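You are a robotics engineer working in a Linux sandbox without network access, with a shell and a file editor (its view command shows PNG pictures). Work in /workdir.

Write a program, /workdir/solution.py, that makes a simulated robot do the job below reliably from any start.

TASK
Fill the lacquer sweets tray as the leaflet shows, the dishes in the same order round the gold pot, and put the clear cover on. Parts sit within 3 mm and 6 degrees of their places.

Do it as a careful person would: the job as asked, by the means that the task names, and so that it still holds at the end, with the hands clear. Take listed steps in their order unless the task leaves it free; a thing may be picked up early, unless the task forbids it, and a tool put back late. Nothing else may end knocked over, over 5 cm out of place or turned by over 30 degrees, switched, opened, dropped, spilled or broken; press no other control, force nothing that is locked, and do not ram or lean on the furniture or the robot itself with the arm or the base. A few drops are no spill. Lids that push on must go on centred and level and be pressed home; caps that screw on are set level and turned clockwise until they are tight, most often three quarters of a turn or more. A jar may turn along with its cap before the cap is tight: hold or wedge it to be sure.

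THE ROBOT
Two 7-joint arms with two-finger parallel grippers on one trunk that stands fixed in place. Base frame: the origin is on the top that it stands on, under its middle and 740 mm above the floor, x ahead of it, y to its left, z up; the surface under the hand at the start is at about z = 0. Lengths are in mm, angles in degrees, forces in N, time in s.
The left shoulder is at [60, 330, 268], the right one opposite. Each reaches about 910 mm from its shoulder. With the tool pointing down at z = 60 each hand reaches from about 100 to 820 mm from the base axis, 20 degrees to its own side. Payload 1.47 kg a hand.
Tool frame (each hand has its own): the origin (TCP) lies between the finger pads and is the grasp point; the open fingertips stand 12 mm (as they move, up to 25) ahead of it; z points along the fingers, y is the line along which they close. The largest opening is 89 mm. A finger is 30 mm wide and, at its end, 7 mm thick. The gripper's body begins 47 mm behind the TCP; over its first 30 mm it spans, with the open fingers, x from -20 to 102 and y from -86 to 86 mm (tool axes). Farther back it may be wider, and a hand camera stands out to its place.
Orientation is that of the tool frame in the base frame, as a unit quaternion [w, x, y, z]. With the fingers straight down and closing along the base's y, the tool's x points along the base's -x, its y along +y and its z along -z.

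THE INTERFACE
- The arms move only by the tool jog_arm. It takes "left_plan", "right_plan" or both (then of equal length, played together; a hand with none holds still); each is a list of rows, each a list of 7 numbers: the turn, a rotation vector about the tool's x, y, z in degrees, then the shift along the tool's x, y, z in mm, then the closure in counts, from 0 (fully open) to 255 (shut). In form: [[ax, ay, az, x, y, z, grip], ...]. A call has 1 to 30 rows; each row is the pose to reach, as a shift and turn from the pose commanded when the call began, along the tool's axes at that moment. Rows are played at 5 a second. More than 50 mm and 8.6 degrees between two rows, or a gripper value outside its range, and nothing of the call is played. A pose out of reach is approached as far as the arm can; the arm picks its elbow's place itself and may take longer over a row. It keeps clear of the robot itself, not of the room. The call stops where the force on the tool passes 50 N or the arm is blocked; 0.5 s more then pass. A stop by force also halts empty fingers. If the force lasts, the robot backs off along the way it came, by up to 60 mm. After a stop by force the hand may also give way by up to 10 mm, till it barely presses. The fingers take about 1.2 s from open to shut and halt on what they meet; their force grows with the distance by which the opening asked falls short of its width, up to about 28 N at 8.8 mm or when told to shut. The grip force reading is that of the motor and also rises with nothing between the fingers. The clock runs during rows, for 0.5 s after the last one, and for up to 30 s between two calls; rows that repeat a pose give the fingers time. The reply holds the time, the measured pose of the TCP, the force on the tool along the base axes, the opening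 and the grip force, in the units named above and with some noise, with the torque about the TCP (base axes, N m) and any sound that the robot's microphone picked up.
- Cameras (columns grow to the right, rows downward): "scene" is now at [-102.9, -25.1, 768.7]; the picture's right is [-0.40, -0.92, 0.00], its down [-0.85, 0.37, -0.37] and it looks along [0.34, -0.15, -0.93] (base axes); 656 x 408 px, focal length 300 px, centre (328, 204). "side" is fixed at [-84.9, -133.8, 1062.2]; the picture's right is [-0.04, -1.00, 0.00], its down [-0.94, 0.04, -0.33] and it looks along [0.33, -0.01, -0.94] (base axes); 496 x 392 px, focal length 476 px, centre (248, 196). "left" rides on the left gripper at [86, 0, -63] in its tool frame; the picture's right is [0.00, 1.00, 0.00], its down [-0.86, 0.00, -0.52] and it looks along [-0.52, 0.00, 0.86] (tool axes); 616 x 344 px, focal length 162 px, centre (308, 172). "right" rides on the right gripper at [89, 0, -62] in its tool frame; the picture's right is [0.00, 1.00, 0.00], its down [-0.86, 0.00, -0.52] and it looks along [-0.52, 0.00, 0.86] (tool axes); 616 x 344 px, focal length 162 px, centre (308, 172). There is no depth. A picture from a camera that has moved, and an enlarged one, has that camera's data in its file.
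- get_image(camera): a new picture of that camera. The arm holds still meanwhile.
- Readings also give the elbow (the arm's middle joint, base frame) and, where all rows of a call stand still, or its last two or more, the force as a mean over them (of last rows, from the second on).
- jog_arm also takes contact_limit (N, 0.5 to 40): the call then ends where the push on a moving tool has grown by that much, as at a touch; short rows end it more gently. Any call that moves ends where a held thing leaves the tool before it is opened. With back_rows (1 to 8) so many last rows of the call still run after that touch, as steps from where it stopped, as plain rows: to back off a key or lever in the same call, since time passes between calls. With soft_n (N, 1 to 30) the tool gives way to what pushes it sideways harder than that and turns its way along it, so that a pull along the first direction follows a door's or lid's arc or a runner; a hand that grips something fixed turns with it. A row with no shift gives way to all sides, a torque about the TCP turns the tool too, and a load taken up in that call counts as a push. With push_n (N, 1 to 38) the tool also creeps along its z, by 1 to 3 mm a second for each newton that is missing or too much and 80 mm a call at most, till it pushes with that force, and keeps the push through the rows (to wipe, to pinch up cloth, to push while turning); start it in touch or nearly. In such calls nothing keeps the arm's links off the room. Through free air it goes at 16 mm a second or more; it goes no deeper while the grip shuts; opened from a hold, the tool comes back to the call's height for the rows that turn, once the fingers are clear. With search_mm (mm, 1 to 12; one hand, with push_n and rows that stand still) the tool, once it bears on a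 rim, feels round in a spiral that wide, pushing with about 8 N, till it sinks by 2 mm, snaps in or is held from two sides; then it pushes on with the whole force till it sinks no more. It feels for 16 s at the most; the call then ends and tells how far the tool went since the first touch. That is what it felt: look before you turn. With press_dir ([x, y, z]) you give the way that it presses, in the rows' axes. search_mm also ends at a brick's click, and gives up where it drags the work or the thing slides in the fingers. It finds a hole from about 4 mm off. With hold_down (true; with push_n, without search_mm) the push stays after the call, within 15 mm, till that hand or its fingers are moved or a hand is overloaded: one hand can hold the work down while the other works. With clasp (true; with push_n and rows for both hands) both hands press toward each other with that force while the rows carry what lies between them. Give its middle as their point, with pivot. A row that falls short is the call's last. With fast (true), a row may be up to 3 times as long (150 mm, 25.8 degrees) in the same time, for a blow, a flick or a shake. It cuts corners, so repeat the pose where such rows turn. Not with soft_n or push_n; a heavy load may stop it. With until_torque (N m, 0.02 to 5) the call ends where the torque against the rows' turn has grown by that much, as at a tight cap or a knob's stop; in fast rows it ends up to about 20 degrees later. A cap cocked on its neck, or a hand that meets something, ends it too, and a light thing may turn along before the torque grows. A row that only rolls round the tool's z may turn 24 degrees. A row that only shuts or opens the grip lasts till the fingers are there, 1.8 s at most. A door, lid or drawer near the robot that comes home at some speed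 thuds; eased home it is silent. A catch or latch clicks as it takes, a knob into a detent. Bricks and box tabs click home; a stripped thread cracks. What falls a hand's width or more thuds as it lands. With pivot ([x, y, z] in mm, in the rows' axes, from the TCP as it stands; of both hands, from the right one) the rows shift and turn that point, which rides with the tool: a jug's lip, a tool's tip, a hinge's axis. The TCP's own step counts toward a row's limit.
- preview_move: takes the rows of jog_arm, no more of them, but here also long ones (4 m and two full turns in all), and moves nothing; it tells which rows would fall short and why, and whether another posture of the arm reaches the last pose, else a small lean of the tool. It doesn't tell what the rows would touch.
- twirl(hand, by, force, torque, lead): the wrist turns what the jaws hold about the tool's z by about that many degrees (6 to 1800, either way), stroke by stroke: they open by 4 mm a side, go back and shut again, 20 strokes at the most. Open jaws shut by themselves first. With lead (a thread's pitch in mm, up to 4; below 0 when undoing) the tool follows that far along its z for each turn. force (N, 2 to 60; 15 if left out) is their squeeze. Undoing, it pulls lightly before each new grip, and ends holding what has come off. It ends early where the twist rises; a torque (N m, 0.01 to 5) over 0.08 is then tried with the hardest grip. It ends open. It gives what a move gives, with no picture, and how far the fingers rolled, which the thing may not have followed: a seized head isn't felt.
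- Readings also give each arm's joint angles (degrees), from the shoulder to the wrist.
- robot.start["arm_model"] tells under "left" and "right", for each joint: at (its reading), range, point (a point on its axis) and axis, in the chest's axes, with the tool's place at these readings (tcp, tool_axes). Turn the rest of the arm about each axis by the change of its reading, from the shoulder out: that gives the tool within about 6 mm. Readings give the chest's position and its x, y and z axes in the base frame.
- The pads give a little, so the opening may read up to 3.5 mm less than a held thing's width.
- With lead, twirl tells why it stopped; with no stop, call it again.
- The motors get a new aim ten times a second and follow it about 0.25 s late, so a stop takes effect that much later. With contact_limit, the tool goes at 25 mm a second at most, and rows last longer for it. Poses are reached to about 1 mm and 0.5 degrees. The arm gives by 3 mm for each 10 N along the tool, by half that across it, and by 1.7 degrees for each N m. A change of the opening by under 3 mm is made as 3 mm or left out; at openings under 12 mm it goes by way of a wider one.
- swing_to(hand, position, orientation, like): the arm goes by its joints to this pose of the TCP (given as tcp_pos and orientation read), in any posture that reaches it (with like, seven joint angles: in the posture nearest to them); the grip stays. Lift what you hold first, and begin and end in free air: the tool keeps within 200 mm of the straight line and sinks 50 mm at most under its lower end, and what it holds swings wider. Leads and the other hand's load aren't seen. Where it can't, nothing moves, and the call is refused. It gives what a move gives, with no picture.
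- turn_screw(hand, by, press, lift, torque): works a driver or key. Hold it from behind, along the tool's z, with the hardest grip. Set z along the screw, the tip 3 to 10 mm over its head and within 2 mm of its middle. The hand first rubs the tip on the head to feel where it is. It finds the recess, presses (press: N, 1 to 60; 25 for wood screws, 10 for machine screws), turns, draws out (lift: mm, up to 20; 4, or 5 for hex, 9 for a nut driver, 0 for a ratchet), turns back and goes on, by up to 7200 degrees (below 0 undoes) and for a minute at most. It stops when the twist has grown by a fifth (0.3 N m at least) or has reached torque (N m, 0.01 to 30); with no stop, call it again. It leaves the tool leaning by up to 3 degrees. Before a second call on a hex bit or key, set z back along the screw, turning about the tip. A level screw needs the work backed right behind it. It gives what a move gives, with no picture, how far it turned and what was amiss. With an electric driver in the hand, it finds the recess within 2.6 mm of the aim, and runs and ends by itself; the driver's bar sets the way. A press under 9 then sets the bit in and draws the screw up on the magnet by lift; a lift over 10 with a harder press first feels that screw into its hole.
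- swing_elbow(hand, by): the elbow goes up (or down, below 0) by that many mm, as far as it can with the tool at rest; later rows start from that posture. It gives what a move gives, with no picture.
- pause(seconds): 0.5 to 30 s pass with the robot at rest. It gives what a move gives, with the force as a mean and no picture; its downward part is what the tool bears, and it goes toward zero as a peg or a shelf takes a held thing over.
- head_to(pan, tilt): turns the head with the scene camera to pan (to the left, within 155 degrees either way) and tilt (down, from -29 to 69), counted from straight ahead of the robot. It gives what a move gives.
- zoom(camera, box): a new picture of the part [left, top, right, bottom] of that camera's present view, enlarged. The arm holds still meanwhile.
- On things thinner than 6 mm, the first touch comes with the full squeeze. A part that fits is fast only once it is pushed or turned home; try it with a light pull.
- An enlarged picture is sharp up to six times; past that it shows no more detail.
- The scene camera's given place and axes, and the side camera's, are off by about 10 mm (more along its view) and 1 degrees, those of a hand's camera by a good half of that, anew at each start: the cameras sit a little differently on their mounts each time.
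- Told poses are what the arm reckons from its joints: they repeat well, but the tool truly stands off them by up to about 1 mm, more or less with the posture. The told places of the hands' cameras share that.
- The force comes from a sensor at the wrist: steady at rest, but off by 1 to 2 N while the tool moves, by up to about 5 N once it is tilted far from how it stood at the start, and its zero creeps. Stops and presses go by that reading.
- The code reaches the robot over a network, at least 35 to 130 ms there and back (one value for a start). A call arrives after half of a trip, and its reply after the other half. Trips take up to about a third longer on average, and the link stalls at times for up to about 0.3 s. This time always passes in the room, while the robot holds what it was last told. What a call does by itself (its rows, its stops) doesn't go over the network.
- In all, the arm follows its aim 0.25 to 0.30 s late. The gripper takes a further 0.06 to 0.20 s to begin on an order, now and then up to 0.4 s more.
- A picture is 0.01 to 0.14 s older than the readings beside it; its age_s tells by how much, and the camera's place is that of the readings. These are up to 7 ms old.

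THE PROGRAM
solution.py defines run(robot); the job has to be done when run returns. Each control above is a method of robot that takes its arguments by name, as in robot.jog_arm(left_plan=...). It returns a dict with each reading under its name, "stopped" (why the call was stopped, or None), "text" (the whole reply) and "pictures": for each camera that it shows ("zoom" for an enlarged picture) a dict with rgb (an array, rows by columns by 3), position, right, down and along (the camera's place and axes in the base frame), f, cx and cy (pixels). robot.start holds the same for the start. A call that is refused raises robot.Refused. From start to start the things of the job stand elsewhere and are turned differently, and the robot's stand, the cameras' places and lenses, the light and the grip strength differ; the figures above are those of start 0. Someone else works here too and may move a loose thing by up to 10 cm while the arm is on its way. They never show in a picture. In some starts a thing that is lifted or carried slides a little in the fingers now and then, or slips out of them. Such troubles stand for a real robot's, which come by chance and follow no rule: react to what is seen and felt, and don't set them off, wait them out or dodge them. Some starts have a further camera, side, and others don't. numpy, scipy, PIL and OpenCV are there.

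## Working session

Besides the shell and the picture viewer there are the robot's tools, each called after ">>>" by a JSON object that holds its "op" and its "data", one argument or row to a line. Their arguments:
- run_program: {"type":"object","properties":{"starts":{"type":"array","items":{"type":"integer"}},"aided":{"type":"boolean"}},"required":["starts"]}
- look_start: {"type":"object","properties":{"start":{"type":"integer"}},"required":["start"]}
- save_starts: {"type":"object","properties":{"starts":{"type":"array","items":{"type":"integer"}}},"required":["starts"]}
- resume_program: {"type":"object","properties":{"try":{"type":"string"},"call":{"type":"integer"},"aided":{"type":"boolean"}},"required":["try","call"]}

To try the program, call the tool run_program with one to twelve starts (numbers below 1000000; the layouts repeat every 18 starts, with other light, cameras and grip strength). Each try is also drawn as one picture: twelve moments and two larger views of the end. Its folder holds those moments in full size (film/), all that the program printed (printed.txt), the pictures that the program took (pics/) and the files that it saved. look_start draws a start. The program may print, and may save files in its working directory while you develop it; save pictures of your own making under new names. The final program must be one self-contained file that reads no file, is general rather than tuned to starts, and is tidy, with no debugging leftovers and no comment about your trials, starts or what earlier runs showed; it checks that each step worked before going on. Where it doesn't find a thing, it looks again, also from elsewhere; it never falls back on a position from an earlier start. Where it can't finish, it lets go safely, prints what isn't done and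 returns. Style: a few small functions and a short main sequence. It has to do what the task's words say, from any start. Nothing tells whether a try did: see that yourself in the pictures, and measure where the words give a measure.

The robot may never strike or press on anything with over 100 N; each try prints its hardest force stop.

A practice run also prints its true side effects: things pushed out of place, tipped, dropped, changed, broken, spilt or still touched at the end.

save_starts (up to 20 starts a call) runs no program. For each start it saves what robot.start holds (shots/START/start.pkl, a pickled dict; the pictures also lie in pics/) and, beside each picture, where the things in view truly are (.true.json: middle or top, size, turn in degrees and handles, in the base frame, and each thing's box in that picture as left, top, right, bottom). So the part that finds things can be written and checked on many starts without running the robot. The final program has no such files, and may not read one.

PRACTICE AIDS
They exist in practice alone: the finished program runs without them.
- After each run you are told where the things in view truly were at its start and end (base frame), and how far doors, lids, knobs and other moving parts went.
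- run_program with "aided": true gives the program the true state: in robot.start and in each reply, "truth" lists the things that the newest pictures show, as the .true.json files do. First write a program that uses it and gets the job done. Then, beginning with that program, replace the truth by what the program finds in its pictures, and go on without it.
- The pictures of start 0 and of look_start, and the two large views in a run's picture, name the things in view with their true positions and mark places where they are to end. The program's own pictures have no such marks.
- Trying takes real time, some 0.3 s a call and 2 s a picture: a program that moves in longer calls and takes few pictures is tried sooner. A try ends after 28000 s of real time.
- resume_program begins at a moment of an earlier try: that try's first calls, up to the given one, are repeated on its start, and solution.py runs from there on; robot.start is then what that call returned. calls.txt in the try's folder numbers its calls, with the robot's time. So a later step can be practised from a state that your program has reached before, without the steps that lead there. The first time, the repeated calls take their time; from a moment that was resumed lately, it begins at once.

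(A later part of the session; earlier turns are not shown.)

```bash
cd /workdir; ls -R runs/003_start0 | head -60; cat runs/003_start0/calls.txt; head -30 runs/003_start0/printed.txt
```

```text
runs/003_start0:
calls.txt
film
film.png
pics
printed.txt
solution.py

runs/003_start0/film:
00_0s.png
01_0s.png
02_0s.png
03_5s.png
04_5s.png
05_5s.png
06_5s.png
07_5s.png
08_5s.png
09_5s.png
10_5s.png
11_5s.png

runs/003_start0/pics:
000_left.json
000_left.png
000_right.json
000_right.png
000_scene.json
000_scene.png
000_side.json
000_side.png
004_scene.json
004_scene.png
005_zoom.json
005_zoom.png
006_zoom.json
006_zoom.png
007_zoom.json
007_zoom.png
008_zoom.json
008_zoom.png
009_zoom.json
009_zoom.png
010_zoom.json
010_zoom.png
1 1.7 s swing_to
2 3.1 s swing_to
3 4.5 s head_to
4 4.6 s get_image
5 4.7 s zoom
6 4.9 s zoom
7 5.0 s zoom
8 5.2 s zoom
9 5.3 s zoom
10 5.4 s zoom
time_s: 1.7
left_tcp_pos: [300.0, 350.4, 330.1]
left_orientation: [0.001, 0.0, 1.0, -0.002]
left_wrist_force: [0.4, 0.1, -0.2]
left_wrist_torque: [-0.01, 0.07, 0.0]
left_grip_width: 88.7
left_grip_force: 0.0
left_joint angles: [42.6, -56.4, -26.7, 136.9, -22.0, 95.8, -155.4]
left_elbow: [-84.9, 494.9, 469.1]
right_tcp_pos: [430.7, -243.9, 337.6]
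right_orientation: [-0.001, 0.0, 1.0, 0.001]
right_wrist_force: [0.0, 0.1, 0.2]
right_wrist_torque: [-0.03, 0.0, -0.01]
right_grip_width: 88.7
right_grip_force: 0.0
right_joint angles: [91.2, -42.9, -53.6, 115.7, -33.2, 92.7, -135.3]
right_elbow: [106.0, -506.1, 504.1]
chest position: [-0.0, 0.0, 268.1]
chest axes: [[1.0, 0.0001, 0.0], [-0.0001, 1.0, 0.0], [0.0, 0.0, 1.0]]
head pan, tilt: [-23.6, 68.2]
time_s: 3.1
left_tcp_pos: [300.1, 349.9, 329.8]
left_orientation: [0.001, 0.001, 1.0, -0.001]
left_wrist_force: [0.1, 0.1, -0.2]
left_wrist_torque: [-0.02, 0.02, 0.0]
left_grip_width: 88.7
left_grip_force: 0.0
left_joint angles: [42.7, -56.3, -26.7, 136.9, -22.0, 95.8, -155.4]
left_elbow: [-84.0, 494.9, 469.0]
right_tcp_pos: [299.3, -500.5, 399.5]
```

View /workdir/runs/003_start0/film.png

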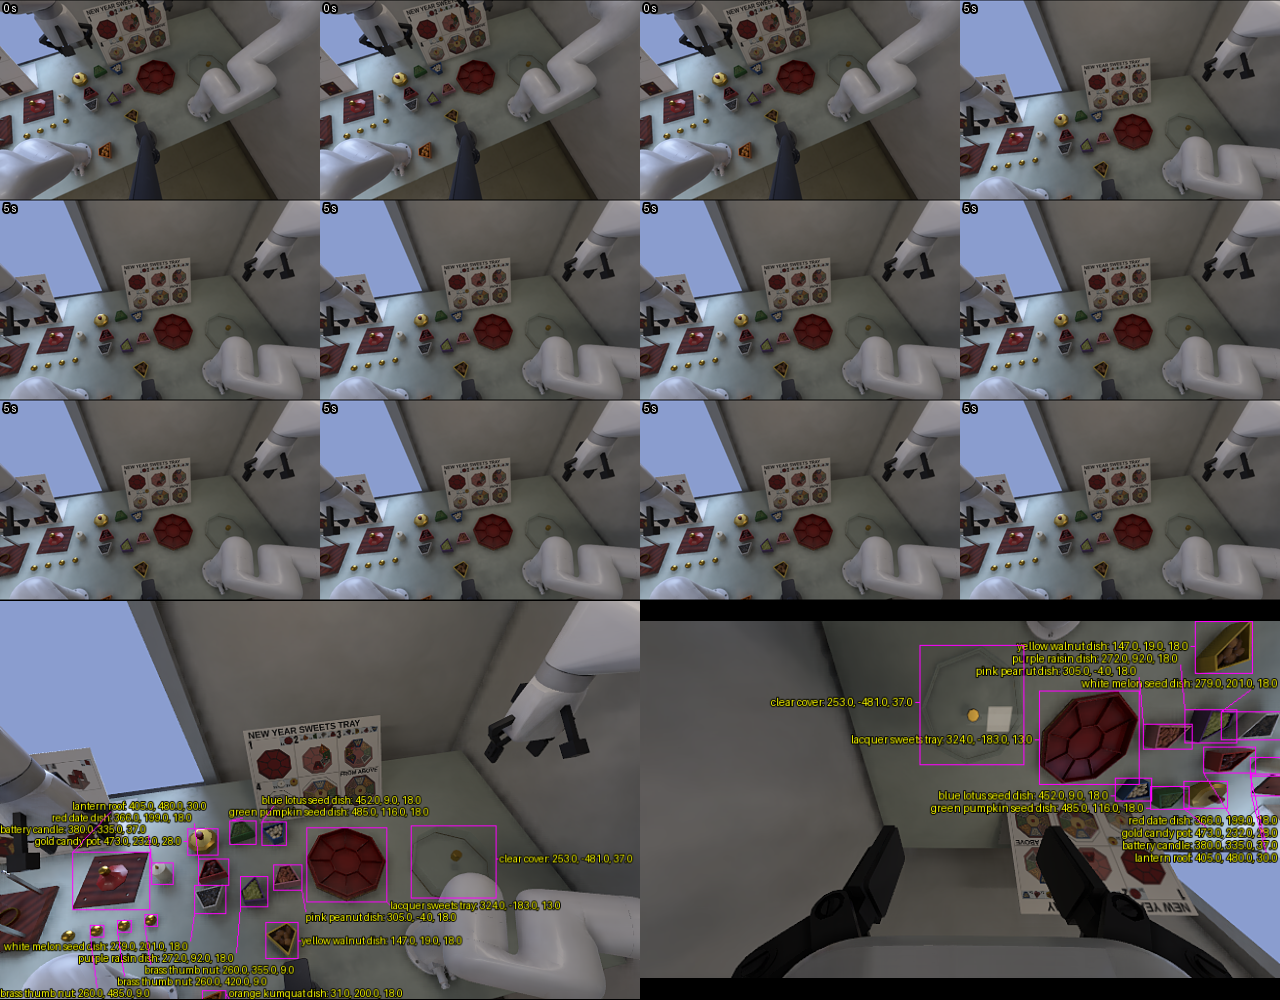

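```bash
cd /workdir; python3 -c "
from PIL import Image
W=Image.new('RGB',(656*2,408*3))
for i in range(6):
    im=Image.open(f'runs/003_start0/pics/{5+i:03d}_zoom.png'); W.paste(im,((i%2)*656,(i//2)*408))
W.save('tmp/a.png')
"
```

```text
(no output)
```

View /workdir/tmp/a.png

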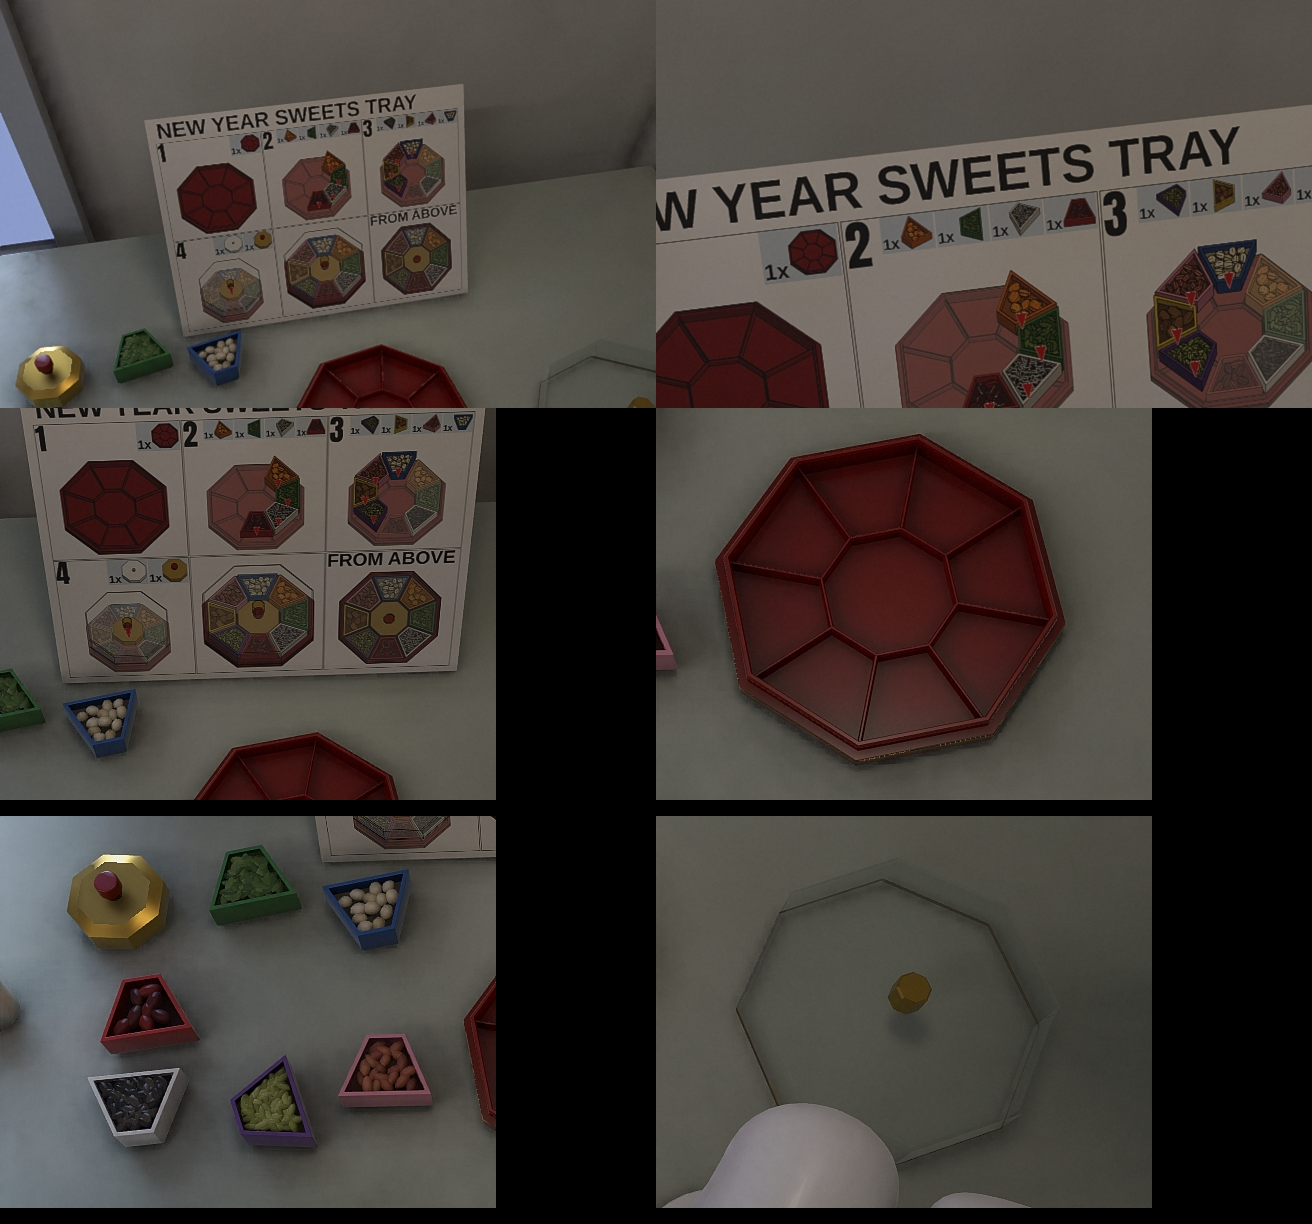

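```bash
cd /workdir; cat > tmp/leafs.py <<'E'
import pickle,cv2,json,glob,numpy as np
out=[]
for s in range(18):
    d=pickle.load(open(f'shots/{s}/start.pkl','rb'))
    T={}
    for f in glob.glob(f'shots/{s}/pics/*.true.json'):
        for t in json.load(open(f))['things']: T[t['name']]=t
    L=T['leaflet']; c=np.array(L['centre']); a=np.radians(L['yaw'])
    u=np.array([np.cos(a),np.sin(a),0]); w=np.array([-np.sin(a),np.cos(a),0])
    ims=[]
    for cam in ('side',):
        p=d['pictures'][cam]
        U,V=np.meshgrid(np.linspace(-220,220,330),np.linspace(1.05,-.05,240))
        P=np.array([c[0],c[1],0])+U[...,None]*u+(V[...,None]-.5)*w*150+V[...,None]*np.array([0,0,265])-w*20
        q=P-p['position']; z=q@p['along']
        im=cv2.remap(p['rgb'],(p['f']*(q@p['right'])/z+p['cx']).astype('f'),(p['f']*(q@p['down'])/z+p['cy']).astype('f'),cv2.INTER_CUBIC)
        im=np.clip(im*(200/np.percentile(im,90)),0,255).astype('uint8')
        ims.append(im)
    out.append(np.hstack(ims))
out+= [out[0]*0]*2
W=np.vstack([np.hstack(out[i*4:i*4+4]) for i in range(5)])
cv2.imwrite('tmp/a.png',W[...,::-1])
E
python3 tmp/leafs.py
```

```text
(no output)
```

View /workdir/tmp/a.png

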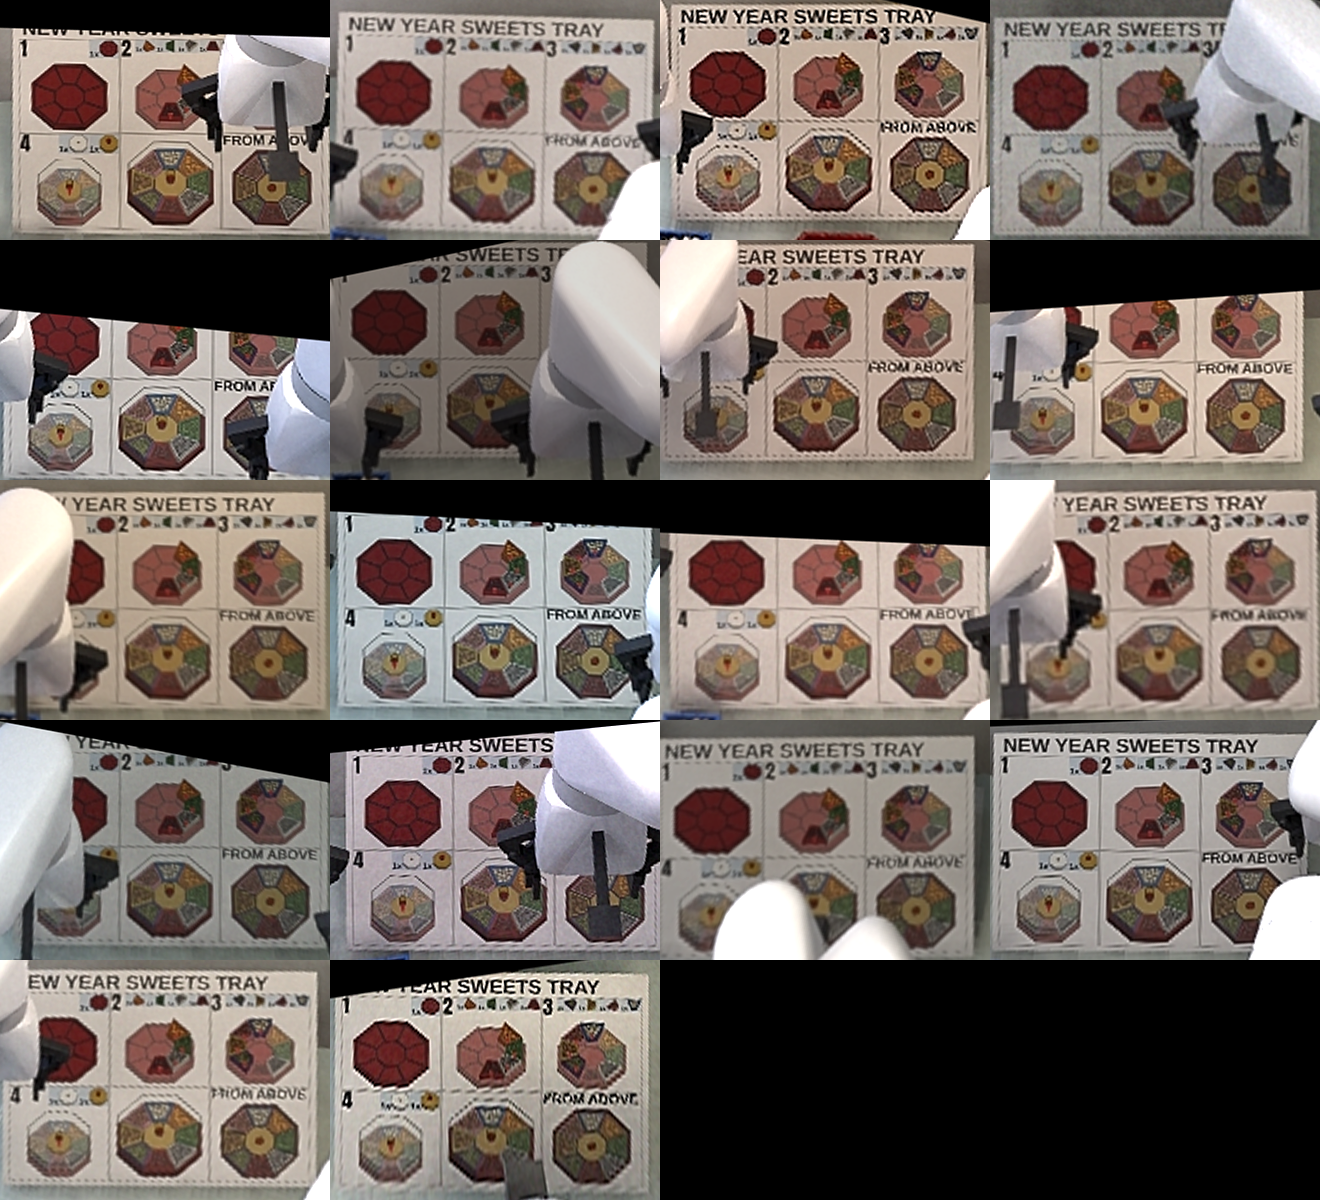

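```bash
cd /workdir; cat > solution.py <<'E'
import numpy as np, pickle
from scipy.spatial.transform import Rotation as Rot
def down(yaw):
    return Rot.from_euler('z',yaw,degrees=True).as_matrix()@np.diag([-1.,1,-1])
def quat(R):
    q=Rot.from_matrix(R).as_quat(); return [float(q[3]),*map(float,q[:3])]
def proj(p,P):
    q=np.asarray(P)-p['position']; z=q@p['along']
    return np.stack([p['f']*(q@p['right'])/z+p['cx'],p['f']*(q@p['down'])/z+p['cy']],-1)
def run(robot):
    log=[]
    def view(hand,pos,yaw,targets):
        try: r=robot.swing_to(hand=hand,position=pos,orientation=quat(down(yaw)))
        except robot.Refused as e:
            print('refused',pos,yaw,e); return
        r=robot.pause(seconds=0.5)
        r=robot.get_image(camera=hand); p=r['pictures'][hand]; log.append((hand,None,r))
        print(hand,pos,yaw,r[hand+'_tcp_pos'],r[hand+'_joint angles'])
        for name,c,rad,h in targets:
            P=np.array([[c[0]+rad*np.cos(a),c[1]+rad*np.sin(a),z] for a in np.arange(16)*np.pi/8 for z in (0,h)])
            uv=proj(p,P); lo=np.maximum(uv.min(0),0); hi=np.minimum(uv.max(0),[616,344])
            r=robot.zoom(camera=hand,box=[int(lo[0]),int(lo[1]),int(hi[0]),int(hi[1])]); log.append((hand,name,r))
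    tray=('tray',(324,-183),125,26)
    robot.swing_to(hand='left', position=[300,350,330], orientation=[0,0,1,0])
    view('right',[324,-183,150],0,[tray])
    view('right',[324,-183,150],90,[tray])
    view('right',[324,-183,150],-90,[tray])
    view('right',[324,-183,150],180,[tray])
    view('right',[230,-183,110],0,[tray])
    view('right',[280,-481,160],0,[('cover',(253,-481),125,74)])
    view('right',[253,-481,160],90,[('cover',(253,-481),125,74)])
    view('right',[253,-370,140],-90,[('cover',(253,-481),125,74)])
    robot.swing_to(hand='right', position=[300,-500,400], orientation=[0,0,1,0])
    pot=('pot',(473,232),50,55)
    view('left',[473,232,130],0,[pot,('red',(366,199),52,36)])
    view('left',[400,200,130],0,[pot,('red',(366,199),52,36),('white',(279,201),52,36)])
    view('left',[340,100,130],0,[('purple',(272,92),52,36),('pink',(305,-4),52,36),('green',(485,116),52,36)])
    view('left',[324,-183,150],0,[tray])
    view('left',[324,-183,150],-90,[tray])
    pickle.dump(log,open('log.pkl','wb'))
E
```

```text
(no output)
```

>>> {"op": "run_program", "data": {
  "starts": [0]
}}

```text
start 0: the program crashed; ended at 5 s after 4 calls; force stops 0; side effects: none; picture: runs/004_start0/film.png
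truly, at the start (base frame, mm): lacquer sweets tray middle [324.0, -183.0, 13.0], turned -81.0 degrees; red date dish middle [366.0, 199.0, 18.0], turned -172.0 degrees; white melon seed dish middle [279.0, 201.0, 18.0], turned 4.0 degrees; green pumpkin seed dish middle [485.0, 116.0, 18.0], turned -169.0 degrees; orange kumquat dish middle [31.0, 200.0, 18.0], turned -103.0 degrees; blue lotus seed dish middle [452.0, 9.0, 18.0], turned 11.0 degrees; pink peanut dish middle [305.0, -4.0, 18.0], turned 179.0 degrees; yellow walnut dish middle [147.0, 19.0, 18.0], turned 130.0 degrees; purple raisin dish middle [272.0, 92.0, 18.0], turned -72.0 degrees; gold candy pot middle [473.0, 232.0, 28.0], turned -4.0 degrees; clear cover middle [253.0, -481.0, 37.0], turned 17.0 degrees; leaflet middle [608.0, -153.0, 133.0], turned -90.0 degrees; battery candle middle [380.0, 335.0, 37.0], turned 90.0 degrees; brass thumb nut middle [260.0, 355.0, 9.0], turned 90.0 degrees
truly, at the end (base frame, mm): lacquer sweets tray middle [324.0, -183.0, 13.0], turned -81.0 degrees; red date dish middle [366.0, 199.0, 18.0], turned -172.0 degrees; white melon seed dish middle [279.0, 201.0, 18.0], turned 4.0 degrees; green pumpkin seed dish middle [485.0, 116.0, 18.0], turned -169.0 degrees; orange kumquat dish middle [31.0, 200.0, 18.0], turned -103.0 degrees; blue lotus seed dish middle [452.0, 9.0, 18.0], turned 11.0 degrees; pink peanut dish middle [305.0, -4.0, 18.0], turned 179.0 degrees; yellow walnut dish middle [147.0, 19.0, 18.0], turned 130.0 degrees; purple raisin dish middle [272.0, 92.0, 18.0], turned -72.0 degrees; gold candy pot middle [473.0, 232.0, 28.0], turned -4.0 degrees; clear cover middle [253.0, -481.0, 37.0], turned 17.0 degrees; leaflet middle [608.0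, -153.0, 133.0], turned -90.0 degrees; battery candle middle [380.0, 335.0, 37.0], turned 90.0 degrees; brass thumb nut middle [260.0, 355.0, 9.0], turned 90.0 degrees; brass thumb nut middle [260.0, 420.0, 9.0], turned 90.0 degrees; brass thumb nut middle [260.0, 485.0, 9.0], turned 90.0 degrees
Traceback (most recent call last):
  File "solution.py", line 25, in run
    view('right',[324,-183,150],0,[tray])
    ~~~~^^^^^^^^^^^^^^^^^^^^^^^^^^^^^^^^^
  File "solution.py", line 18, in view
    print(hand,pos,yaw,r[hand+'_tcp_pos'],r[hand+'_joint angles'])
                       ~^^^^^^^^^^^^^^^^^
KeyError: 'right_tcp_pos'
```

```bash
cd /workdir; python3 - <<'E'
s=open('solution.py').read()
s=s.replace("""        r=robot.pause(seconds=0.5)
        r=robot.get_image(camera=hand); p=r['pictures'][hand]; log.append((hand,None,r))
        print(hand,pos,yaw,r[hand+'_tcp_pos'],r[hand+'_joint angles'])""","""        st=robot.pause(seconds=0.5)
        r=robot.get_image(camera=hand); p=r['pictures'][hand]; log.append((hand,None,r,st))
        print(hand,pos,yaw,st[hand+'_tcp_pos'],st[hand+'_joint angles'],repr(r['text']),list(r))""").replace("log.append((hand,name,r))","log.append((hand,name,r,st))")
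open('solution.py','w').write(s)
E
```

```text
(no output)
```

>>> {"op": "run_program", "data": {
  "starts": [0],
  "aided": true
}}

```text
start 0: the program ran to its end; ended at 60 s after 59 calls; force stops 0; side effects: none; picture: runs/005_start0/film.png
truly, at the start (base frame, mm): lacquer sweets tray middle [324.0, -183.0, 13.0], turned -81.0 degrees; red date dish middle [366.0, 199.0, 18.0], turned -172.0 degrees; white melon seed dish middle [279.0, 201.0, 18.0], turned 4.0 degrees; green pumpkin seed dish middle [485.0, 116.0, 18.0], turned -169.0 degrees; orange kumquat dish middle [31.0, 200.0, 18.0], turned -103.0 degrees; blue lotus seed dish middle [452.0, 9.0, 18.0], turned 11.0 degrees; pink peanut dish middle [305.0, -4.0, 18.0], turned 179.0 degrees; yellow walnut dish middle [147.0, 19.0, 18.0], turned 130.0 degrees; purple raisin dish middle [272.0, 92.0, 18.0], turned -72.0 degrees; gold candy pot middle [473.0, 232.0, 28.0], turned -4.0 degrees; clear cover middle [253.0, -481.0, 37.0], turned 17.0 degrees; leaflet middle [608.0, -153.0, 133.0], turned -90.0 degrees; battery candle middle [380.0, 335.0, 37.0], turned 90.0 degrees; brass thumb nut middle [260.0, 355.0, 9.0], turned 90.0 degrees
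truly, at the end (base frame, mm): lacquer sweets tray middle [324.0, -183.0, 13.0], turned -81.0 degrees; red date dish middle [366.0, 199.0, 18.0], turned -172.0 degrees; white melon seed dish middle [279.0, 201.0, 18.0], turned 4.0 degrees; green pumpkin seed dish middle [485.0, 116.0, 18.0], turned -169.0 degrees; orange kumquat dish middle [31.0, 200.0, 18.0], turned -103.0 degrees; blue lotus seed dish middle [452.0, 9.0, 18.0], turned 11.0 degrees; pink peanut dish middle [305.0, -4.0, 18.0], turned 179.0 degrees; yellow walnut dish middle [147.0, 19.0, 18.0], turned 130.0 degrees; purple raisin dish middle [272.0, 92.0, 18.0], turned -72.0 degrees; gold candy pot middle [473.0, 232.0, 28.0], turned -4.0 degrees; clear cover middle [253.0, -481.0, 37.0], turned 17.0 degrees; leaflet middle [608.0, -153.0, 133.0], turned -90.0 degrees
right [324, -183, 150] 0 [324.2, -183.3, 149.5] [84.3, -44.7, -53.4, 153.9, -39.1, 63.1, -118.9] 'taken' ['stopped', 'text', 'taken', 'truth', 'pictures']
right [324, -183, 150] 90 [323.7, -182.5, 150.4] [-43.4, -67.6, 63.5, 151.3, 56.6, 81.9, 72.2] 'taken' ['stopped', 'text', 'taken', 'truth', 'pictures']
right [324, -183, 150] -90 [324.4, -183.3, 149.9] [43.3, -28.0, -14.4, 156.1, -8.5, 51.7, -54.2] 'taken' ['stopped', 'text', 'taken', 'truth', 'pictures']
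right [324, -183, 150] 180 [323.6, -182.9, 149.3] [-14.6, -36.9, 43.3, 155.2, 29.1, 57.1, 5.5] 'taken' ['stopped', 'text', 'taken', 'truth', 'pictures']
right [230, -183, 110] 0 [229.8, -182.9, 109.9] [62.9, -46.9, -27.0, 172.4, -24.1, 53.8, -121.4] 'taken' ['stopped', 'text', 'taken', 'truth', 'pictures']
right [280, -481, 160] 0 [280.1, -480.6, 159.7] [-99.5, -69.7, 56.3, 156.5, 51.8, 83.7, 99.9] 'taken' ['stopped', 'text', 'taken', 'truth', 'pictures']
right [253, -481, 160] 90 [252.9, -481.0, 160.1] [-47.3, -44.1, 9.2, 164.4, 7.6, 59.7, 45.6] 'taken' ['stopped', 'text', 'taken', 'truth', 'pictures']
right [253, -370, 140] -90 [253.2, -369.8, 139.7] [28.6, -71.8, -41.4, 171.3, -39.9, 78.3, -67.4] 'taken' ['stopped', 'text', 'taken', 'truth', 'pictures']
left [473, 232, 130] 0 [472.8, 232.0, 130.3] [28.5, -0.6, -15.0, 135.0, -0.4, 45.6, -166.5] 'taken' ['stopped', 'text', 'taken', 'truth', 'pictures']
left [400, 200, 130] 0 [400.0, 199.6, 129.8] [71.6, -18.0, -50.5, 146.4, -19.4, 47.0, -144.0] 'taken' ['stopped', 'text', 'taken', 'truth', 'pictures']
left [340, 100, 130] 0 [340.2, 100.1, 129.9] [78.5, -15.4, -39.2, 147.0, -13.6, 45.8, -130.0] 'taken' ['stopped', 'text', 'taken', 'truth', 'pictures']
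left [324, -183, 150] 0 [323.9, -183.5, 150.0] [8.0, 63.5, 85.3, 92.5, -63.7, 84.9, -81.8] 'taken' ['stopped', 'text', 'taken', 'truth', 'pictures']
left [324, -183, 150] -90 [324.2, -183.3, 149.8] [7.4, 68.1, 89.4, 92.7, -68.3, 88.2, -170.2] 'taken' ['stopped', 'text', 'taken', 'truth', 'pictures']
```

View /workdir/tmp/a.png

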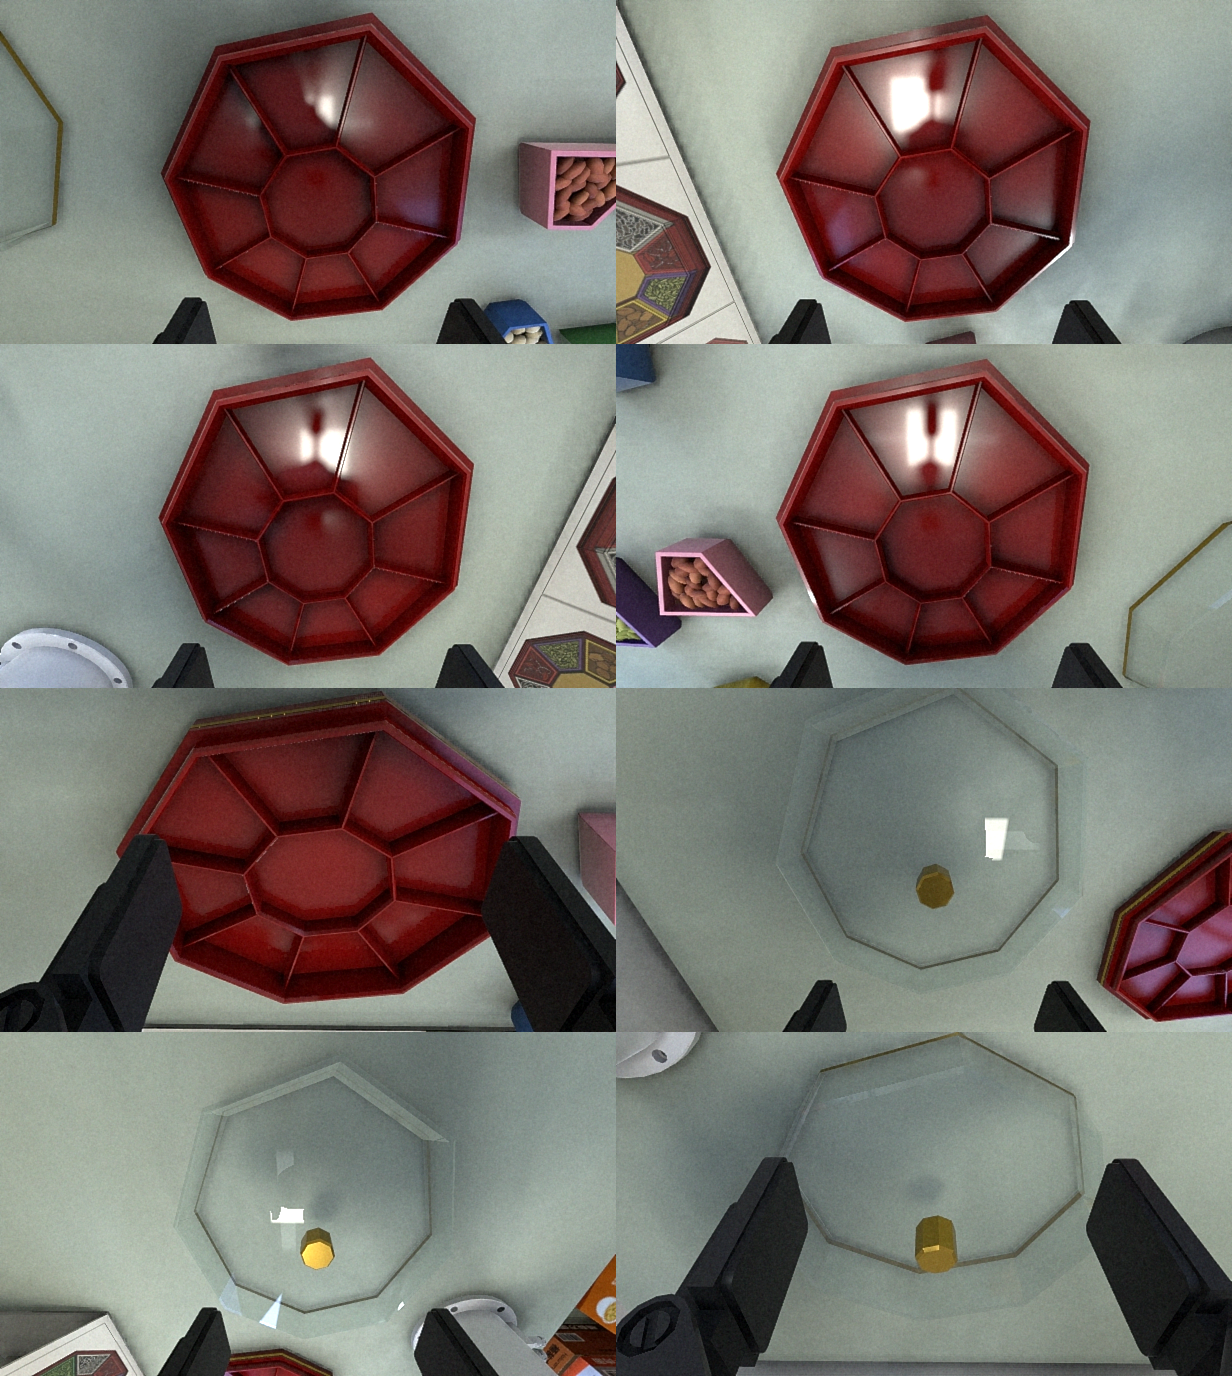

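```bash
cd /workdir; python3 tmp/mont.py 2 1.4 1 $(ls runs/005_start0/pics/*zoom.png | tail -n +9 | head -8)
```

```text
(no output)
```

View /workdir/tmp/a.png

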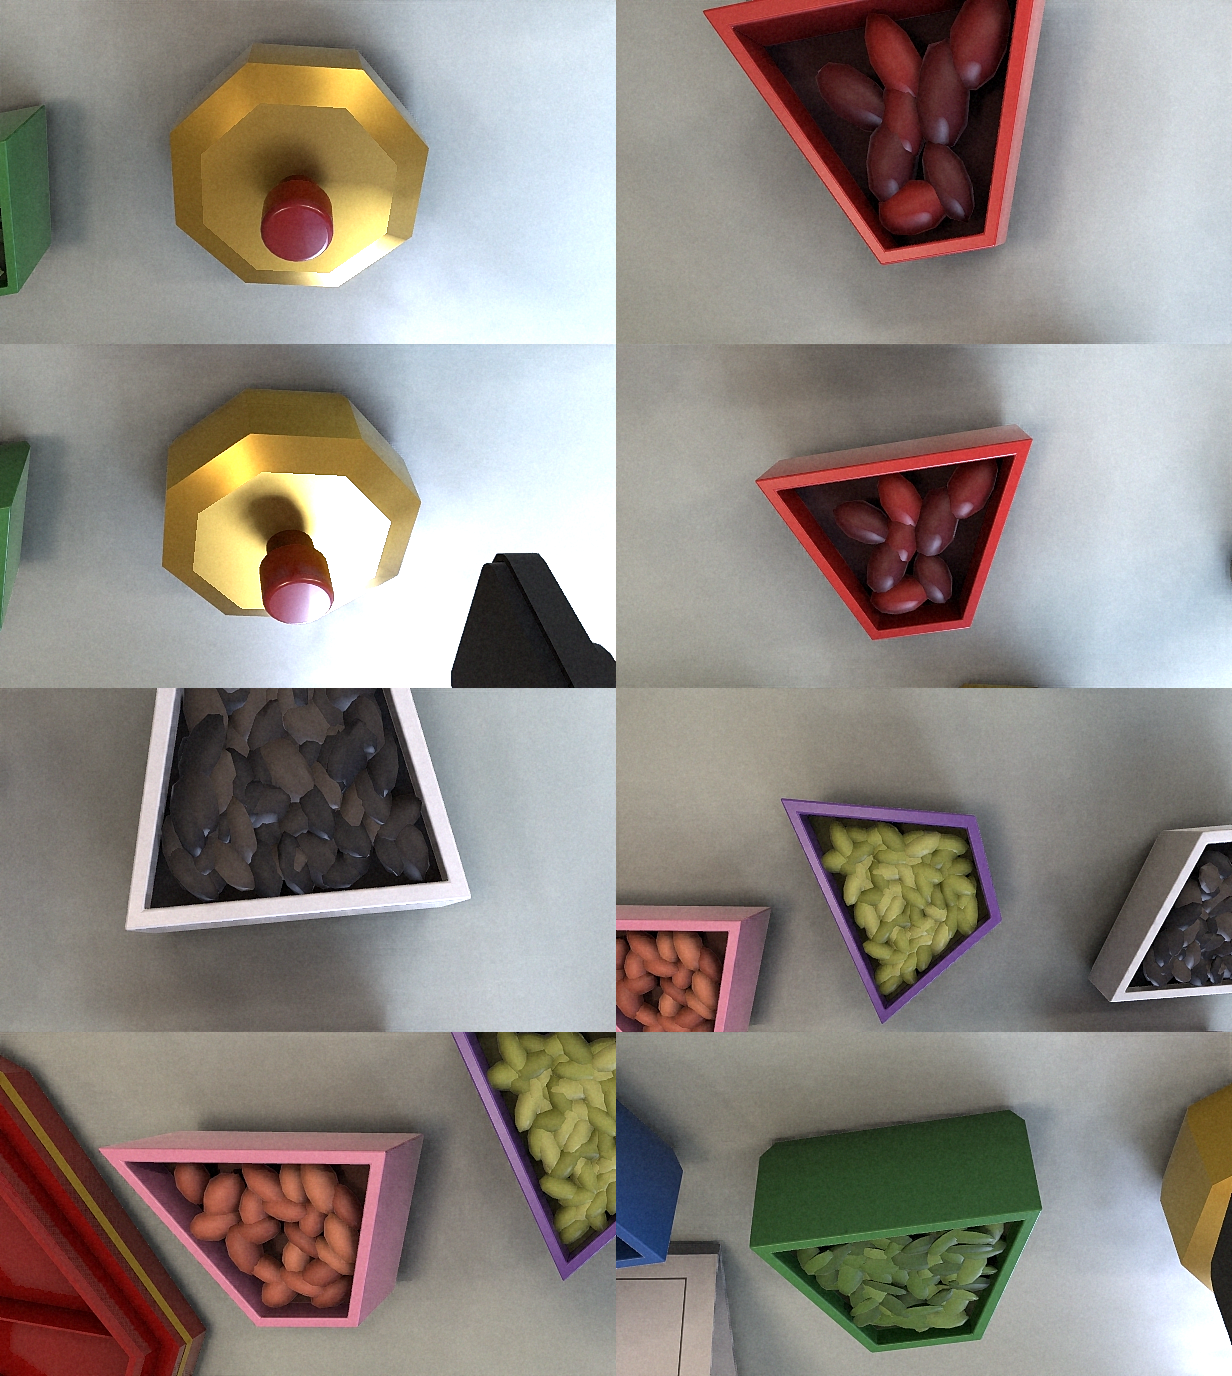

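```bash
cd /workdir; cp runs/005_start0/log.pkl tmp/log5.pkl; cat > tmp/truth.py <<'E'
import json,glob
def truth(s):
    T={}
    for f in glob.glob(f'/workdir/shots/{s%18}/pics/*.true.json'):
        for t in json.load(open(f))['things']: T[t['name']]=t
    return T
E
python3 - <<'E'
import sys; sys.path.insert(0,'/workdir/tmp')
from truth import truth
L=[]
for s in range(18):
    for n,t in truth(s).items():
        if n.endswith('dish'):
            x,y,_=t['centre']
            if x<230: L.append((s,n.split()[0],x,y,t['yaw']))
open('/workdir/solution.py','w').write('''
import numpy as np, pickle
from scipy.spatial.transform import Rotation as Rot
L=%r
def down(yaw):
    return Rot.from_euler('z',yaw,degrees=True).as_matrix()@np.diag([-1.,1,-1])
def quat(R):
    q=Rot.from_matrix(R).as_quat(); return [float(q[3]),*map(float,q[:3])]
def mat(q): return Rot.from_quat([*q[1:],q[0]]).as_matrix()
def row(st,hand,pos,R,g=0):
    R0=mat(st[hand+'_orientation']); p0=np.array(st[hand+'_tcp_pos'])
    return [*Rot.from_matrix(R0.T@R).as_rotvec(degrees=True),*(R0.T@(np.array(pos)-p0)),g]
def run(robot):
    st=robot.swing_to(hand='left', position=[300,450,330], orientation=[0,0,1,0])
    st=robot.swing_to(hand='right', position=[300,-450,330], orientation=[0,0,1,0])
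    for s,n,x,y,yaw in L:
        for hand in ('left','right'):
            for flip in (90,-90):
                r=robot.preview_move(**{hand+'_plan':[row(st,hand,[x,y,200],down(yaw+flip)),row(st,hand,[x,y,45],down(yaw+flip))]})
                print(s,n,x,y,yaw,hand,flip,{k:v for k,v in r.items() if k not in('pictures','truth','text')} if s==0 else '', repr(r['text']))
    for g in (0,20,40,60,80,100,150,200,255):
        r=robot.jog_arm(right_plan=[[0,0,0,0,0,0,g]]*4); print(g,r['right_grip_width'],r['right_grip_force'],r['time_s'],list(r['pictures']))
    print(r['text'])
'''%L)
E
```

```text
(no output)
```

>>> {"op": "run_program", "data": {
  "starts": [0],
  "aided": true
}}

```text
start 0: the program ran to its end; ended at 40 s after 175 calls; force stops 0; side effects: none; picture: runs/006_start0/film.png
truly, at the start (base frame, mm): lacquer sweets tray middle [324.0, -183.0, 13.0], turned -81.0 degrees; red date dish middle [366.0, 199.0, 18.0], turned -172.0 degrees; white melon seed dish middle [279.0, 201.0, 18.0], turned 4.0 degrees; green pumpkin seed dish middle [485.0, 116.0, 18.0], turned -169.0 degrees; orange kumquat dish middle [31.0, 200.0, 18.0], turned -103.0 degrees; blue lotus seed dish middle [452.0, 9.0, 18.0], turned 11.0 degrees; pink peanut dish middle [305.0, -4.0, 18.0], turned 179.0 degrees; yellow walnut dish middle [147.0, 19.0, 18.0], turned 130.0 degrees; purple raisin dish middle [272.0, 92.0, 18.0], turned -72.0 degrees; gold candy pot middle [473.0, 232.0, 28.0], turned -4.0 degrees; clear cover middle [253.0, -481.0, 37.0], turned 17.0 degrees; leaflet middle [608.0, -153.0, 133.0], turned -90.0 degrees; battery candle middle [380.0, 335.0, 37.0], turned 90.0 degrees; brass thumb nut middle [260.0, 355.0, 9.0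], turned 90.0 degrees
truly, at the end (base frame, mm): lacquer sweets tray middle [324.0, -183.0, 13.0], turned -81.0 degrees; red date dish middle [366.0, 199.0, 18.0], turned -172.0 degrees; white melon seed dish middle [279.0, 201.0, 18.0], turned 4.0 degrees; green pumpkin seed dish middle [485.0, 116.0, 18.0], turned -169.0 degrees; orange kumquat dish middle [31.0, 200.0, 18.0], turned -103.0 degrees; blue lotus seed dish middle [452.0, 9.0, 18.0], turned 11.0 degrees; pink peanut dish middle [305.0, -4.0, 18.0], turned 179.0 degrees; yellow walnut dish middle [147.0, 19.0, 18.0], turned 130.0 degrees; purple raisin dish middle [272.0, 92.0, 18.0], turned -72.0 degrees; gold candy pot middle [473.0, 232.0, 28.0], turned -4.0 degrees; clear cover middle [253.0, -481.0, 37.0], turned 17.0 degrees; brass thumb nut middle [260.0, 420.0, 9.0], turned 90.0 degrees; brass thumb nut middle [260.0, 485.0, 9.0], turned 90.0 degrees; battery candle middle [380.0, 335.0, 37.0], turned 90.0 degrees; brass thumb nut middle [260.0, 355.0, 9.0], turned 90.0 degrees; brass thumb nut middle [260.0, 550.0, 9.0], turned 90.0 degrees
] degrees about the base axes)"
17 yellow 90.0 440.0 151.0 right 90  'right hand would fall short: row 1, 2 (row 1: the arm would meet the other arm; short by 232.0 mm and 30.0 degrees; no clear posture reaches the last pose from here)'
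17 yellow 90.0 440.0 151.0 right -90  'right hand would fall short: row 1, 2 (row 1: the arm would meet the other arm; short by 234.0 mm and 16.0 degrees; no clear posture reaches the last pose from here)'
17 purple -7.0 192.0 26.0 left 90  "left hand would fall short: row 1, 2 (row 1: the arm would meet the robot's body; short by 251.0 mm and 69.0 degrees; another posture of the arm reaches the last pose)"
17 purple -7.0 192.0 26.0 left -90  "left hand would fall short: row 1, 2 (row 1: the arm would meet the robot's body; short by 243.0 mm and 36.0 degrees; another posture of the arm reaches the last pose)"
17 purple -7.0 192.0 26.0 right 90  'right hand would fall short: row 1, 2 (row 1: joint 1, 7 at its end (1 is at the shoulder); short by 83.0 mm and 14.0 degrees; no clear posture reaches the last pose from here; it does with the tool turned by [7.0, -13.0, 0.0] degrees about the base axes)'
17 purple -7.0 192.0 26.0 right -90  'right hand would fall short: row 1, 2 (row 1: the arm would meet the other arm; short by 65.0 mm and 5.0 degrees; no clear posture reaches the last pose from here; it does with the tool turned by [5.0, 14.0, 0.0] degrees about the base axes)'
0 88.7 0.1 26.0 []
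20 82.1 0.0 27.6 []
40 74.8 0.0 29.3 []
60 67.9 0.0 30.9 []
80 60.9 0.0 32.6 []
100 53.9 0.1 34.2 []
150 36.8 0.0 36.0 []
200 18.8 0.1 37.9 []
255 0.0 22.1 40.0 []
time_s: 40.0
left_tcp_pos: [300.0, 450.0, 329.9]
left_orientation: [0.002, 0.001, 1.0, 0.0]
left_wrist_force: [-0.2, 0.1, -0.4]
left_mean force: [0.05, 0.29, -0.29]
left_wrist_torque: [-0.01, -0.02, 0.0]
left_grip_width: 88.7
left_grip_force: 0.1
left_joint angles: [47.2, -65.3, -38.0, 131.9, -35.4, 104.5, -161.1]
left_elbow: [-84.9, 534.9, 428.1]
right_tcp_pos: [300.0, -449.8, 329.4]
right_orientation: [0.0, 0.0, 1.0, 0.0]
right_wrist_force: [-0.2, 0.1, 0.0]
right_mean force: [-0.18, 0.14, 0.05]
right_wrist_torque: [-0.02, -0.02, -0.01]
right_grip_width: 0.0
right_grip_force: 22.1
right_joint angles: [58.8, -73.4, -38.9, 130.4, -40.6, 112.5, -152.3]
right_elbow: [-51.0, -577.1, 390.9]
right joints allow a turn about the tool's z of: [360.0, -60.0]
chest position: [-0.0, 0.0, 268.1]
chest axes: [[1.0, 0.0, 0.0], [0.0, 1.0, 0.0], [0.0, 0.0, 1.0]]
head pan, tilt: [-23.6, 68.2]
```

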